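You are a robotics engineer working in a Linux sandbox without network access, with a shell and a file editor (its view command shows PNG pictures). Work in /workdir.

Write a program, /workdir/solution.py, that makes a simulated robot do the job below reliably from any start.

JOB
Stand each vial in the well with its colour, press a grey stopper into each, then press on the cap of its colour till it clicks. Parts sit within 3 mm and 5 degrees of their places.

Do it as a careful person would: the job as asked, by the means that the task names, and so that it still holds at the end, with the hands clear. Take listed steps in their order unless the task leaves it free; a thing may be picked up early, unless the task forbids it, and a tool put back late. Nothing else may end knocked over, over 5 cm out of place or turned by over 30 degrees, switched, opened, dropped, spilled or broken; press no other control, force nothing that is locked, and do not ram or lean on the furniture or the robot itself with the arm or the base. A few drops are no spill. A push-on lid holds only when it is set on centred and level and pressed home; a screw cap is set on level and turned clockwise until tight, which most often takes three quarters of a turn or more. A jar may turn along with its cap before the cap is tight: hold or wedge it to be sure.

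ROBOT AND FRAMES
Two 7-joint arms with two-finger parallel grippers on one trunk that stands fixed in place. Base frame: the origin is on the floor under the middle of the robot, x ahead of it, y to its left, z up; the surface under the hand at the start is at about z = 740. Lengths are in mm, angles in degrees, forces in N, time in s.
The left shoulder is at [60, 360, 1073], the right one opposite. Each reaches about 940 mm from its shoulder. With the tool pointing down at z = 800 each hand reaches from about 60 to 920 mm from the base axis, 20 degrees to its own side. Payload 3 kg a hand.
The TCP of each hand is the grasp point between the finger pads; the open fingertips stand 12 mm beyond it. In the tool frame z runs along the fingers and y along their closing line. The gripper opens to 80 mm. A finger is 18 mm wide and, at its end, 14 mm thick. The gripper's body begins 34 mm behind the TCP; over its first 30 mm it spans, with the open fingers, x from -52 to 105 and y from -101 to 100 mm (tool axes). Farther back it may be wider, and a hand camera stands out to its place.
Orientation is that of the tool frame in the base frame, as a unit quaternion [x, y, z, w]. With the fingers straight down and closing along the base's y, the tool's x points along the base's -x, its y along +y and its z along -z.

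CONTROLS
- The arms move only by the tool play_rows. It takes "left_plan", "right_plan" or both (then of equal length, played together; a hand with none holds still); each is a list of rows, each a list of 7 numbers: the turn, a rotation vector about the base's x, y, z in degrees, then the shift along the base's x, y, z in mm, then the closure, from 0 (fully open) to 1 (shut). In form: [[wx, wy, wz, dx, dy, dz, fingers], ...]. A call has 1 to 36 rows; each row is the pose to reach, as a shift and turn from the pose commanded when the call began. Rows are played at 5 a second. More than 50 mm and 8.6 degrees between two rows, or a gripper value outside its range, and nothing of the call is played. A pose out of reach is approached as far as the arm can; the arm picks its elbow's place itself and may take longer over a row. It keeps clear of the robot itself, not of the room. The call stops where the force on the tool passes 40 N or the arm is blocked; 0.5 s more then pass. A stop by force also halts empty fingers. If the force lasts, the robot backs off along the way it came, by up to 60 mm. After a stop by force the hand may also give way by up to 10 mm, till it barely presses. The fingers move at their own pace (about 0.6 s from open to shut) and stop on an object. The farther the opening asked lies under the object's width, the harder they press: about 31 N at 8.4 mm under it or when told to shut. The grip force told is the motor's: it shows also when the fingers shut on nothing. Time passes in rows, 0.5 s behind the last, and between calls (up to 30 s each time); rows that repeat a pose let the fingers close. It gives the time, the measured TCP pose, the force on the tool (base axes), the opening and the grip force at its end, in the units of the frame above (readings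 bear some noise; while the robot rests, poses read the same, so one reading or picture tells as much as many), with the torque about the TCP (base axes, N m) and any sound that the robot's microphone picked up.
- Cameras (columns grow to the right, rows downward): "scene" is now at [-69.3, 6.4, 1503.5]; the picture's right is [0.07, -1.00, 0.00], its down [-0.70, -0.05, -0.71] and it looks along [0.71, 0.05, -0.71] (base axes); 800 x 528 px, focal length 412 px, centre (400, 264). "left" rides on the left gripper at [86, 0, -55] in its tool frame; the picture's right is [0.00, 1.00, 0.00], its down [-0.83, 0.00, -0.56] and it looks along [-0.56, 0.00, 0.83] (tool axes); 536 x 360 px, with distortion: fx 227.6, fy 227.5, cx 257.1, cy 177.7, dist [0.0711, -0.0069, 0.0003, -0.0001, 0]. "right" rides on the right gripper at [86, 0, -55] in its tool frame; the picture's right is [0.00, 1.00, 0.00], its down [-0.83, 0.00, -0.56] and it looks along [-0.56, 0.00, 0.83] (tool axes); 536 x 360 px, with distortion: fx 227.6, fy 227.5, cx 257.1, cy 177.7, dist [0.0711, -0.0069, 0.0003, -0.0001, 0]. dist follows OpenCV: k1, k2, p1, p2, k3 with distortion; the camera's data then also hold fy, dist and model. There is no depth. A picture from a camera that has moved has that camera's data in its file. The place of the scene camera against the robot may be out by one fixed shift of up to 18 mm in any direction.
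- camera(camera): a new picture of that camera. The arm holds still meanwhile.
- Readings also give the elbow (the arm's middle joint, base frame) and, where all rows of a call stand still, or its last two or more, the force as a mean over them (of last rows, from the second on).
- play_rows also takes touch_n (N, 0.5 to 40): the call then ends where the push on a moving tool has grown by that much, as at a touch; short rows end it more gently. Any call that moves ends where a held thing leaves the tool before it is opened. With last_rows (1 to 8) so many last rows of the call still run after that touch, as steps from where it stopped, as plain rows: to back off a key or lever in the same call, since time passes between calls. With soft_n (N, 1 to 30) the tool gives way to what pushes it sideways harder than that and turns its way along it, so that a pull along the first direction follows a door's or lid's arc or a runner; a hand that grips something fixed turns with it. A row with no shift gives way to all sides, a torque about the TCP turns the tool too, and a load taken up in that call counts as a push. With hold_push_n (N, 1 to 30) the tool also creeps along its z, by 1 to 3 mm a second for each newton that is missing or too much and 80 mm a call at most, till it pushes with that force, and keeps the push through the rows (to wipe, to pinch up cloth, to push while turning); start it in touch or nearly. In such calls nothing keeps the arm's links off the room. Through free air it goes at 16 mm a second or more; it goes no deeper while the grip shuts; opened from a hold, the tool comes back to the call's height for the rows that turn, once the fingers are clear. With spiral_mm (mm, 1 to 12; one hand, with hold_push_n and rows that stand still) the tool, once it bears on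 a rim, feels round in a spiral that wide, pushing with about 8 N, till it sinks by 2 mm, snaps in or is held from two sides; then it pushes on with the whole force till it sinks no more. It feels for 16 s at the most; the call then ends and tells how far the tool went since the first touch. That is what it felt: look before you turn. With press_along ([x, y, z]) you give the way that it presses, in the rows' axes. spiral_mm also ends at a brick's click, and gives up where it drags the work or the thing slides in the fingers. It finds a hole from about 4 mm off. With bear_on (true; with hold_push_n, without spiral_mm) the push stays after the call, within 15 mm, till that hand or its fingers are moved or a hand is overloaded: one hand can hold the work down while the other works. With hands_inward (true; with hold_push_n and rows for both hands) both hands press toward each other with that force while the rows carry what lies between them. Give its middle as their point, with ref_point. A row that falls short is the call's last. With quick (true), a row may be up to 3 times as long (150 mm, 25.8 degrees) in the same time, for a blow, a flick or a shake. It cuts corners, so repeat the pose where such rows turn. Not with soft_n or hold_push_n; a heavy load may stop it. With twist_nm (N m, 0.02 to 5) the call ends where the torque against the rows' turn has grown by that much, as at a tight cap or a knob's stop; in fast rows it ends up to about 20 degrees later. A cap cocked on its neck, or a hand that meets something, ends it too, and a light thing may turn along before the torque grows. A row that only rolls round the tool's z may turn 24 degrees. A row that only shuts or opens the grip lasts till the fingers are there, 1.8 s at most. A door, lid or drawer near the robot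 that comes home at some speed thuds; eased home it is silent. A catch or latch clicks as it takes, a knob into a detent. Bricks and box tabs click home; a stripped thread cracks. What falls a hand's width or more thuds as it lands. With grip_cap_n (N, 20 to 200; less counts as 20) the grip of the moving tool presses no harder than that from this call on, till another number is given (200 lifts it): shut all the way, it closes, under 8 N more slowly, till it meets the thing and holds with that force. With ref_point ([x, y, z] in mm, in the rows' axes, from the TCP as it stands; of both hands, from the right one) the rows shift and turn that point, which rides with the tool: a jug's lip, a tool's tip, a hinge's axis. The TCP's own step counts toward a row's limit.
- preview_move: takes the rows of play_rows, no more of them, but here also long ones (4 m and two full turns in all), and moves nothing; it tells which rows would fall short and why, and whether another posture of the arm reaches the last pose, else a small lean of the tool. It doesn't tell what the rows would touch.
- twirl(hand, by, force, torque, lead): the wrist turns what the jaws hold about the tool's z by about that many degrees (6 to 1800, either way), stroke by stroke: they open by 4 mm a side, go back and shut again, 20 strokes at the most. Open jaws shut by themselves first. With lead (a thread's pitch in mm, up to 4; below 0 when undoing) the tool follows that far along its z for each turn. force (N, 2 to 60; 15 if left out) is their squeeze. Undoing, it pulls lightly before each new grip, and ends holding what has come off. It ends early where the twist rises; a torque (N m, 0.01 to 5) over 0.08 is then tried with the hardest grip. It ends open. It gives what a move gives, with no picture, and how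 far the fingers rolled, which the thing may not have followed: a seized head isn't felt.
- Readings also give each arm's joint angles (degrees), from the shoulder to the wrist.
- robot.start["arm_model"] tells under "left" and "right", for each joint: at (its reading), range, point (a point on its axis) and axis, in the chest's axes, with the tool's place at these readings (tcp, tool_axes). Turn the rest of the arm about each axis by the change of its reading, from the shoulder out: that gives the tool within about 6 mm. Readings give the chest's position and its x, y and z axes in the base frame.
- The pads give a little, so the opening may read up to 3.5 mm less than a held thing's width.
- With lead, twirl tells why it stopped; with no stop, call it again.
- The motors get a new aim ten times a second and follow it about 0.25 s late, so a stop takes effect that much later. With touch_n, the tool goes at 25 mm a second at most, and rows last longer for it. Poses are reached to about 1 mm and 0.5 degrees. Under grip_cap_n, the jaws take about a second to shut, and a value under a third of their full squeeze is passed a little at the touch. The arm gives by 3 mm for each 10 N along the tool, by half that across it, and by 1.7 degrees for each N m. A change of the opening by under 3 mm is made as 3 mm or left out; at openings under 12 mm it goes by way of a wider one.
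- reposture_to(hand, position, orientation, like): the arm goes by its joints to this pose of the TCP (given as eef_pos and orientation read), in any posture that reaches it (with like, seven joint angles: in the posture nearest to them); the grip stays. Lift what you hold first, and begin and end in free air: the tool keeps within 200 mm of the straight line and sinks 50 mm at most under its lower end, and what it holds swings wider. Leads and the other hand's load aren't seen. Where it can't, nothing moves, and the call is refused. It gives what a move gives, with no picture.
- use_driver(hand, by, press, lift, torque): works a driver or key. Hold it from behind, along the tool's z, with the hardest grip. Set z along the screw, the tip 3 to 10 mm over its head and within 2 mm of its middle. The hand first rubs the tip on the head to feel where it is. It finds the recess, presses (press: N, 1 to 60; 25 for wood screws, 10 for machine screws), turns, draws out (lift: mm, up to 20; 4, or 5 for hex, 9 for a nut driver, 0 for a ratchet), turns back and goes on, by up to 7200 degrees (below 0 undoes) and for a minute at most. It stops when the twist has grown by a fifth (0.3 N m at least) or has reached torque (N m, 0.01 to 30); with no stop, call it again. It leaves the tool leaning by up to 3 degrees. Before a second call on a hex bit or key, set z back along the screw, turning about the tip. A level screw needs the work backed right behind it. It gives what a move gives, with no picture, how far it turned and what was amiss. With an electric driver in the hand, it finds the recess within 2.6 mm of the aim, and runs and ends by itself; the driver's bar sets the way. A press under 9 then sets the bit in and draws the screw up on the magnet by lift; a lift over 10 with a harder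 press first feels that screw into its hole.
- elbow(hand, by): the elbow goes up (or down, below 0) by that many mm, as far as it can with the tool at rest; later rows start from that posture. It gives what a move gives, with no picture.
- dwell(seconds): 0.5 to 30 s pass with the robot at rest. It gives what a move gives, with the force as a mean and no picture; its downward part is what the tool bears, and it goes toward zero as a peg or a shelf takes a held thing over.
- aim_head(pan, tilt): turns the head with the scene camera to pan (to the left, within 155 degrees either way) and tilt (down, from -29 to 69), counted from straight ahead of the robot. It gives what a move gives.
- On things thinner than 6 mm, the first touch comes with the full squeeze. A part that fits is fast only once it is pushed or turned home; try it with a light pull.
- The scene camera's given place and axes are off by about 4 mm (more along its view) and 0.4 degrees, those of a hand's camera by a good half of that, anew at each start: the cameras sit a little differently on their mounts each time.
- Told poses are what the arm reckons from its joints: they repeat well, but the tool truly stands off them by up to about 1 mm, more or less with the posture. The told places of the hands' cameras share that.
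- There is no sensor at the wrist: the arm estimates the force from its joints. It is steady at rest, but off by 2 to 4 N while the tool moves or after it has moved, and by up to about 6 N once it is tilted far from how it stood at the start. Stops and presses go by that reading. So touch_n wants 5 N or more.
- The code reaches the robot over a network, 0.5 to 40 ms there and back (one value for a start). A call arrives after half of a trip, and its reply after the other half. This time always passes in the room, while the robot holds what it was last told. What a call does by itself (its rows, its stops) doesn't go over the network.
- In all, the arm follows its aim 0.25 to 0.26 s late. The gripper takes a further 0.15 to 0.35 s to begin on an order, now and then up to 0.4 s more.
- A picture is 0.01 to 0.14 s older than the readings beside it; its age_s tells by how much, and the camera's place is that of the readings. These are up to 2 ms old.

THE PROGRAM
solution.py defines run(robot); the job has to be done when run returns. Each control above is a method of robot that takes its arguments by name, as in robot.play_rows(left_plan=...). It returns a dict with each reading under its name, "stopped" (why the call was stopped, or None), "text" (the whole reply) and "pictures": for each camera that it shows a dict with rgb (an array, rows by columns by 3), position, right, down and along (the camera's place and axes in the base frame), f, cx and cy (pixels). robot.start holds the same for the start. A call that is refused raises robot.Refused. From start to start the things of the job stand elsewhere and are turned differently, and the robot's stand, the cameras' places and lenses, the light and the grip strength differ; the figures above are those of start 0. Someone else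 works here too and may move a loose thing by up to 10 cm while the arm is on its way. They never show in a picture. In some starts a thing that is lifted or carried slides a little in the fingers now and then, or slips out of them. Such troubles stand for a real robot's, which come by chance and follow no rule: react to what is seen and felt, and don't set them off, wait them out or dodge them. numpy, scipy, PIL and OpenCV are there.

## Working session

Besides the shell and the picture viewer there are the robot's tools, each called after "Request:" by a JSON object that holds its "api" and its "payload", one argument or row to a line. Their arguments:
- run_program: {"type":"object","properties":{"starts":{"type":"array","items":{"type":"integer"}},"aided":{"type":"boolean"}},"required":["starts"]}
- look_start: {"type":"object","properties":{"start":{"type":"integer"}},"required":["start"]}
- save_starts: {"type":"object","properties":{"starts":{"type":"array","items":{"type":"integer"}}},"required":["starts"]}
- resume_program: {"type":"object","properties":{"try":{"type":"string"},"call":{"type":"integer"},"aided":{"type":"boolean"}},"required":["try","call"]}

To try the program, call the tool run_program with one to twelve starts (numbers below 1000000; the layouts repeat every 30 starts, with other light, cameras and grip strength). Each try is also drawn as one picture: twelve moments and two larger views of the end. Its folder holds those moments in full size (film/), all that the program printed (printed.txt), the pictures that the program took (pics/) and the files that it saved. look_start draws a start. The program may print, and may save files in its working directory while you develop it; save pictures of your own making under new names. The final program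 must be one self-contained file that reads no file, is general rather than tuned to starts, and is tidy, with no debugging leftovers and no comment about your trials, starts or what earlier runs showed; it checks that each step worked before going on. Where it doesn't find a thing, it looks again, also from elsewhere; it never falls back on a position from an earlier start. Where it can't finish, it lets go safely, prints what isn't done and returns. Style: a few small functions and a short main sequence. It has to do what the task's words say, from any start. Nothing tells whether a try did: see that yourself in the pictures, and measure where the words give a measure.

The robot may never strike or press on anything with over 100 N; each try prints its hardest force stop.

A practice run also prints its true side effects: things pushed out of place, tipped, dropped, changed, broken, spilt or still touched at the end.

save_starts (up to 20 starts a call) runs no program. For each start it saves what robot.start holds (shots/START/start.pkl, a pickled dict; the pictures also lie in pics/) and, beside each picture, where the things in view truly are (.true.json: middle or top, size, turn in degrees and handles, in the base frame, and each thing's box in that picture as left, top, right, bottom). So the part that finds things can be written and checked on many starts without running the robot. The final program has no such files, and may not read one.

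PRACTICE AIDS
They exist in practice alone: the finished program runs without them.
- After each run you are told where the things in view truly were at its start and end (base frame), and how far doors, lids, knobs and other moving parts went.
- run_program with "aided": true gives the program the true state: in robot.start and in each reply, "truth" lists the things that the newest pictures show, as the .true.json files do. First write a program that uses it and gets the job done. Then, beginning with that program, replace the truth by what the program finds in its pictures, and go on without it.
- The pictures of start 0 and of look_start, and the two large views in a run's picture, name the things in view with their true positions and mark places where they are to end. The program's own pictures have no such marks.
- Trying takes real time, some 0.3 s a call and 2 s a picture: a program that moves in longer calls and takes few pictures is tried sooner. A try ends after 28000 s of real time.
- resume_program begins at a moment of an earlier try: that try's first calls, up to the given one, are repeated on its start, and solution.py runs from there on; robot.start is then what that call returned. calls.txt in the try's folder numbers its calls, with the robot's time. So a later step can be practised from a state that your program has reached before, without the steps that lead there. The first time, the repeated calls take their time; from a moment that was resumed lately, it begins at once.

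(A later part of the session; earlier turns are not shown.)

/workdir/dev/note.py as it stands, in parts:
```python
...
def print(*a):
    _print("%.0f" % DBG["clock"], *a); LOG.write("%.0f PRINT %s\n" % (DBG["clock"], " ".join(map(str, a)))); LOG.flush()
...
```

```bash
cd /workdir && cmp solution.py v/final_b.py && echo same && wc -l solution.py && ls -d runs/026_* && ls runs/026_*6005*/ runs/026_*6005*/film; for d in runs/026_*; do echo "== $d"; cat $d/printed.txt; done | cut -c1-200 | head -150
```

```text
same
1318 solution.py
runs/026_start6005
runs/026_start6007
runs/026_start6011
runs/026_start6014
runs/026_start6015
runs/026_start6016
runs/026_start6019
runs/026_start6022
runs/026_start6024
runs/026_start6025
runs/026_start6026
runs/026_start6028
runs/026_start6005/:
calls.txt
film
film.png
pics
printed.txt
solution.py

runs/026_start6005/film:
00_0s.png
01_24s.png
02_47s.png
03_65s.png
04_88s.png
05_108s.png
06_138s.png
07_166s.png
08_210s.png
09_250s.png
10_315s.png
11_357s.png
== runs/026_start6005
Looking again: the red cap slipped out of the fingers.
== runs/026_start6007
== runs/026_start6011
== runs/026_start6014
== runs/026_start6015
== runs/026_start6016
== runs/026_start6019
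Looking again: the red vial slipped out of the fingers.
== runs/026_start6022
Looking again: the grey stopper slipped out of the fingers.
Looking again: the fingers did not close on the red cap.
== runs/026_start6024
== runs/026_start6025
== runs/026_start6026
== runs/026_start6028
Looking again: the grey stopper slipped out of the fingers.
```

```bash
cd /workdir && python3 -c "
import glob
from PIL import Image, ImageDraw
ds=sorted(glob.glob('runs/026_*'))
ims=[]
for d in ds:
    f=sorted(glob.glob(d+'/film/*.png'))[-1]
    im=Image.open(f).convert('RGB'); print(d,im.size, Image.open(d+'/film.png').size)
    im=im.resize((640,int(640*im.size[1]/im.size[0])))
    ImageDraw.Draw(im).text((5,5),d[-4:],fill=(255,0,0))
    ims.append(im)
w,h=ims[0].size
M=Image.new('RGB',(w*3,h*4))
for i,im in enumerate(ims): M.paste(im,((i%3)*w,(i//3)*h))
M.save('dev/end026.png')
"; for d in runs/026_*; do cmp $d/solution.py solution.py; done; grep -n -i -E "truth|open\(|imwrite|imread|pickle|start [0-9]|trial" solution.py
```

```text
runs/026_start6005 (640, 400) (1280, 1000)
runs/026_start6007 (640, 400) (1280, 1000)
runs/026_start6011 (640, 400) (1280, 1000)
runs/026_start6014 (640, 400) (1280, 1000)
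runs/026_start6015 (640, 400) (1280, 1000)
runs/026_start6016 (640, 400) (1280, 1000)
runs/026_start6019 (640, 400) (1280, 1000)
runs/026_start6022 (640, 400) (1280, 1000)
runs/026_start6024 (640, 400) (1280, 1000)
runs/026_start6025 (640, 400) (1280, 1000)
runs/026_start6026 (640, 400) (1280, 1000)
runs/026_start6028 (640, 400) (1280, 1000)
```

View /workdir/dev/end026.png

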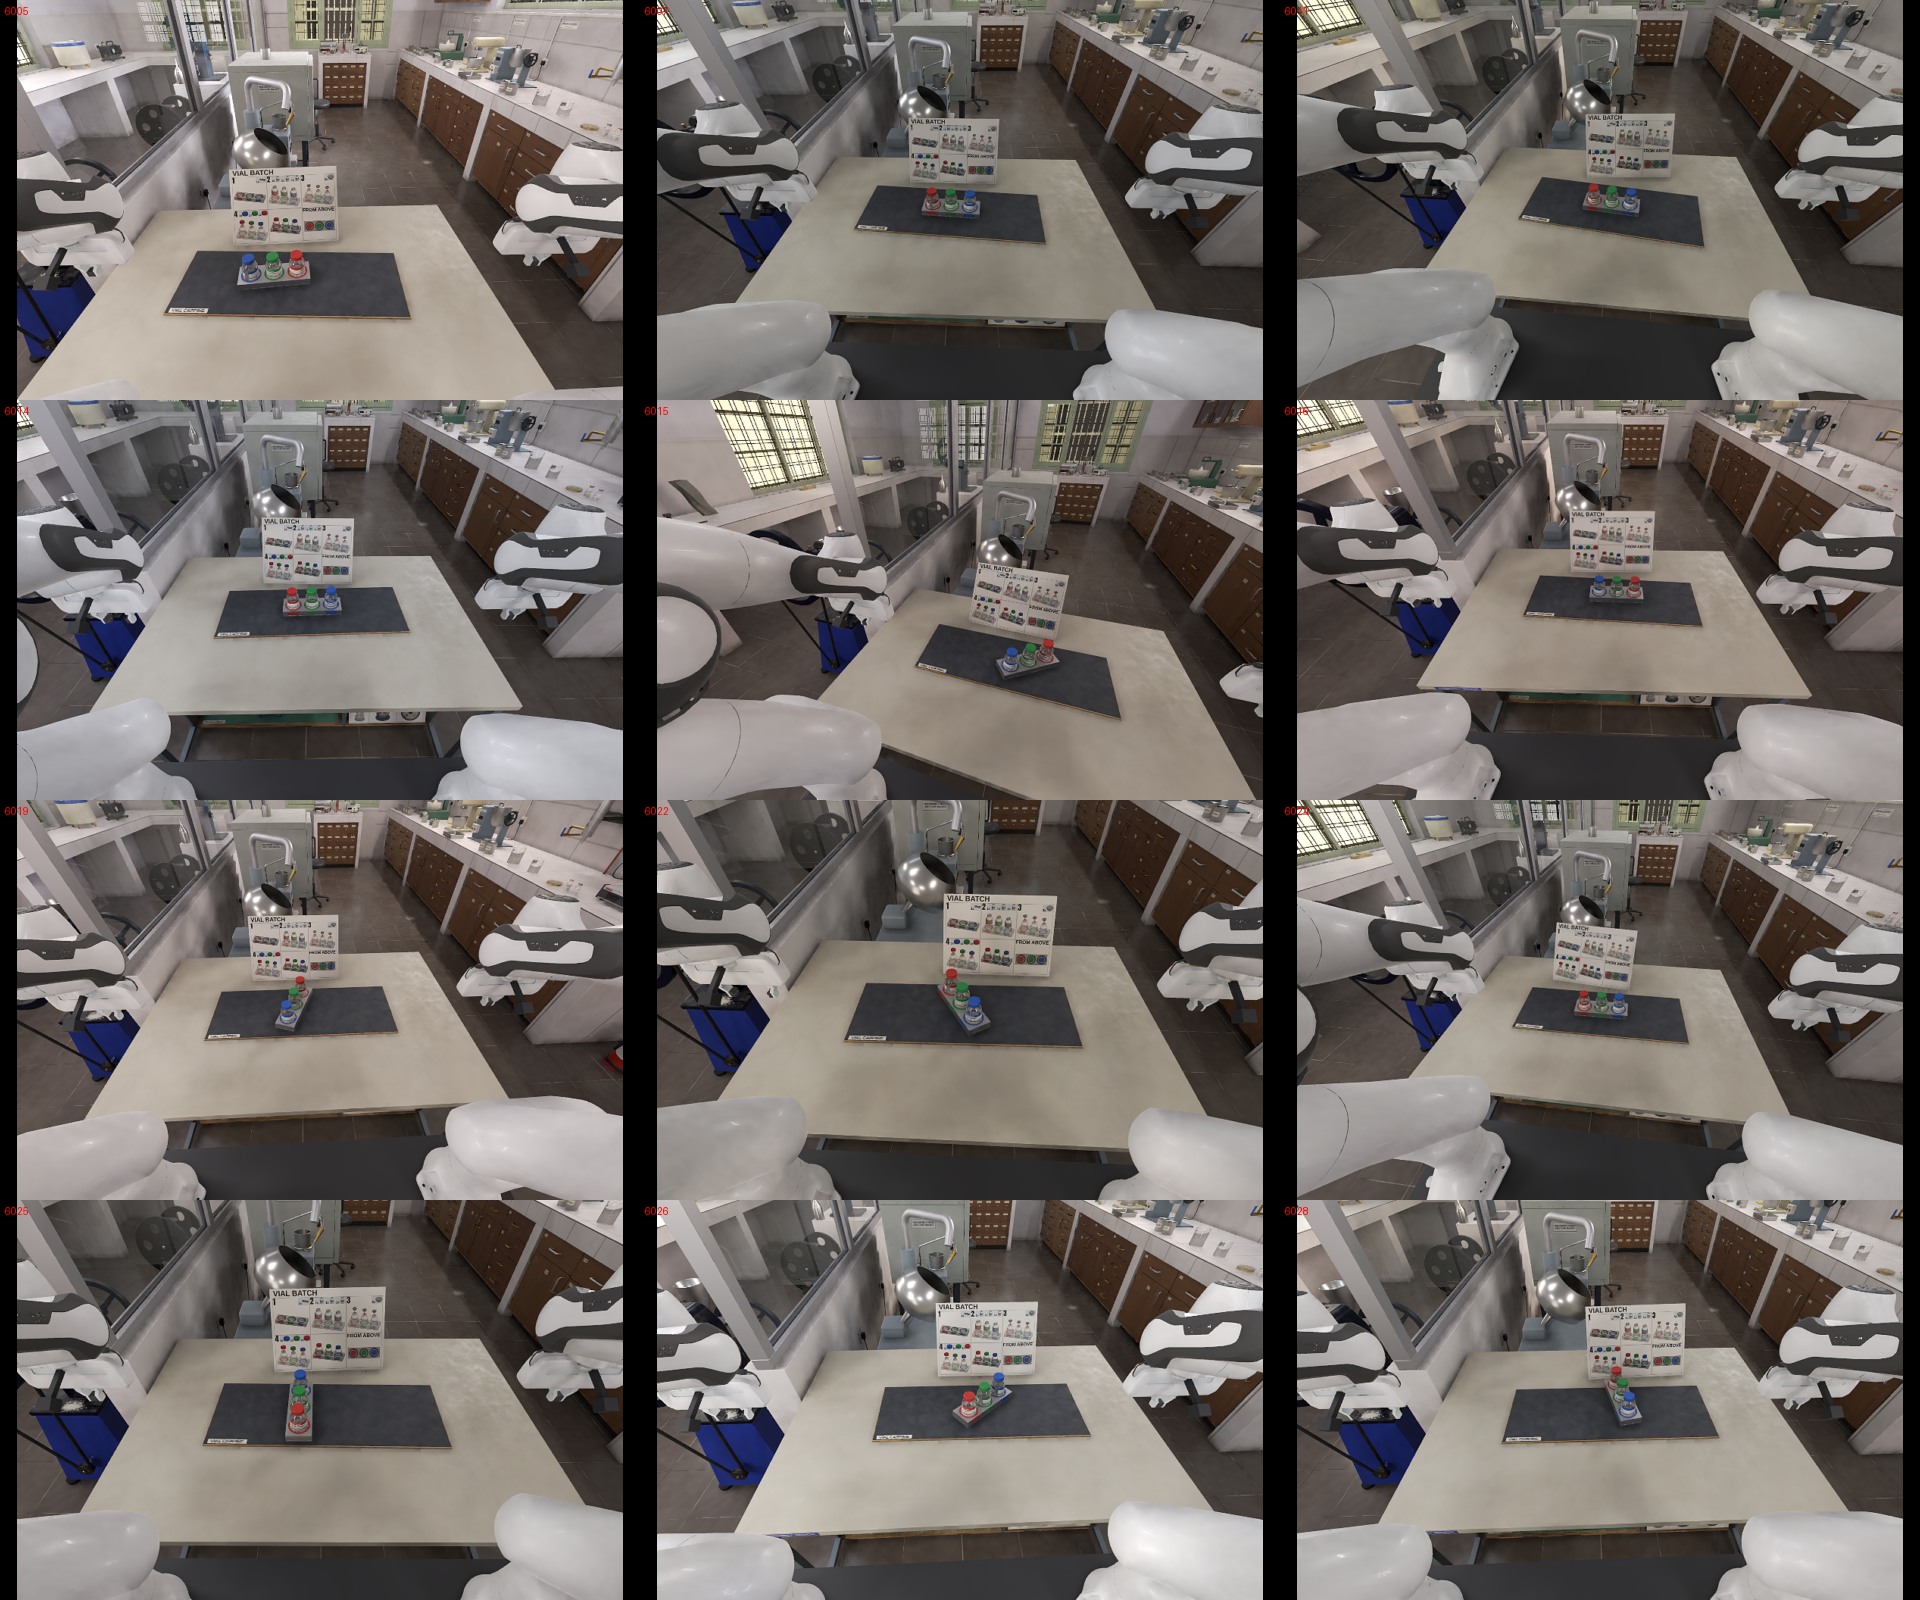

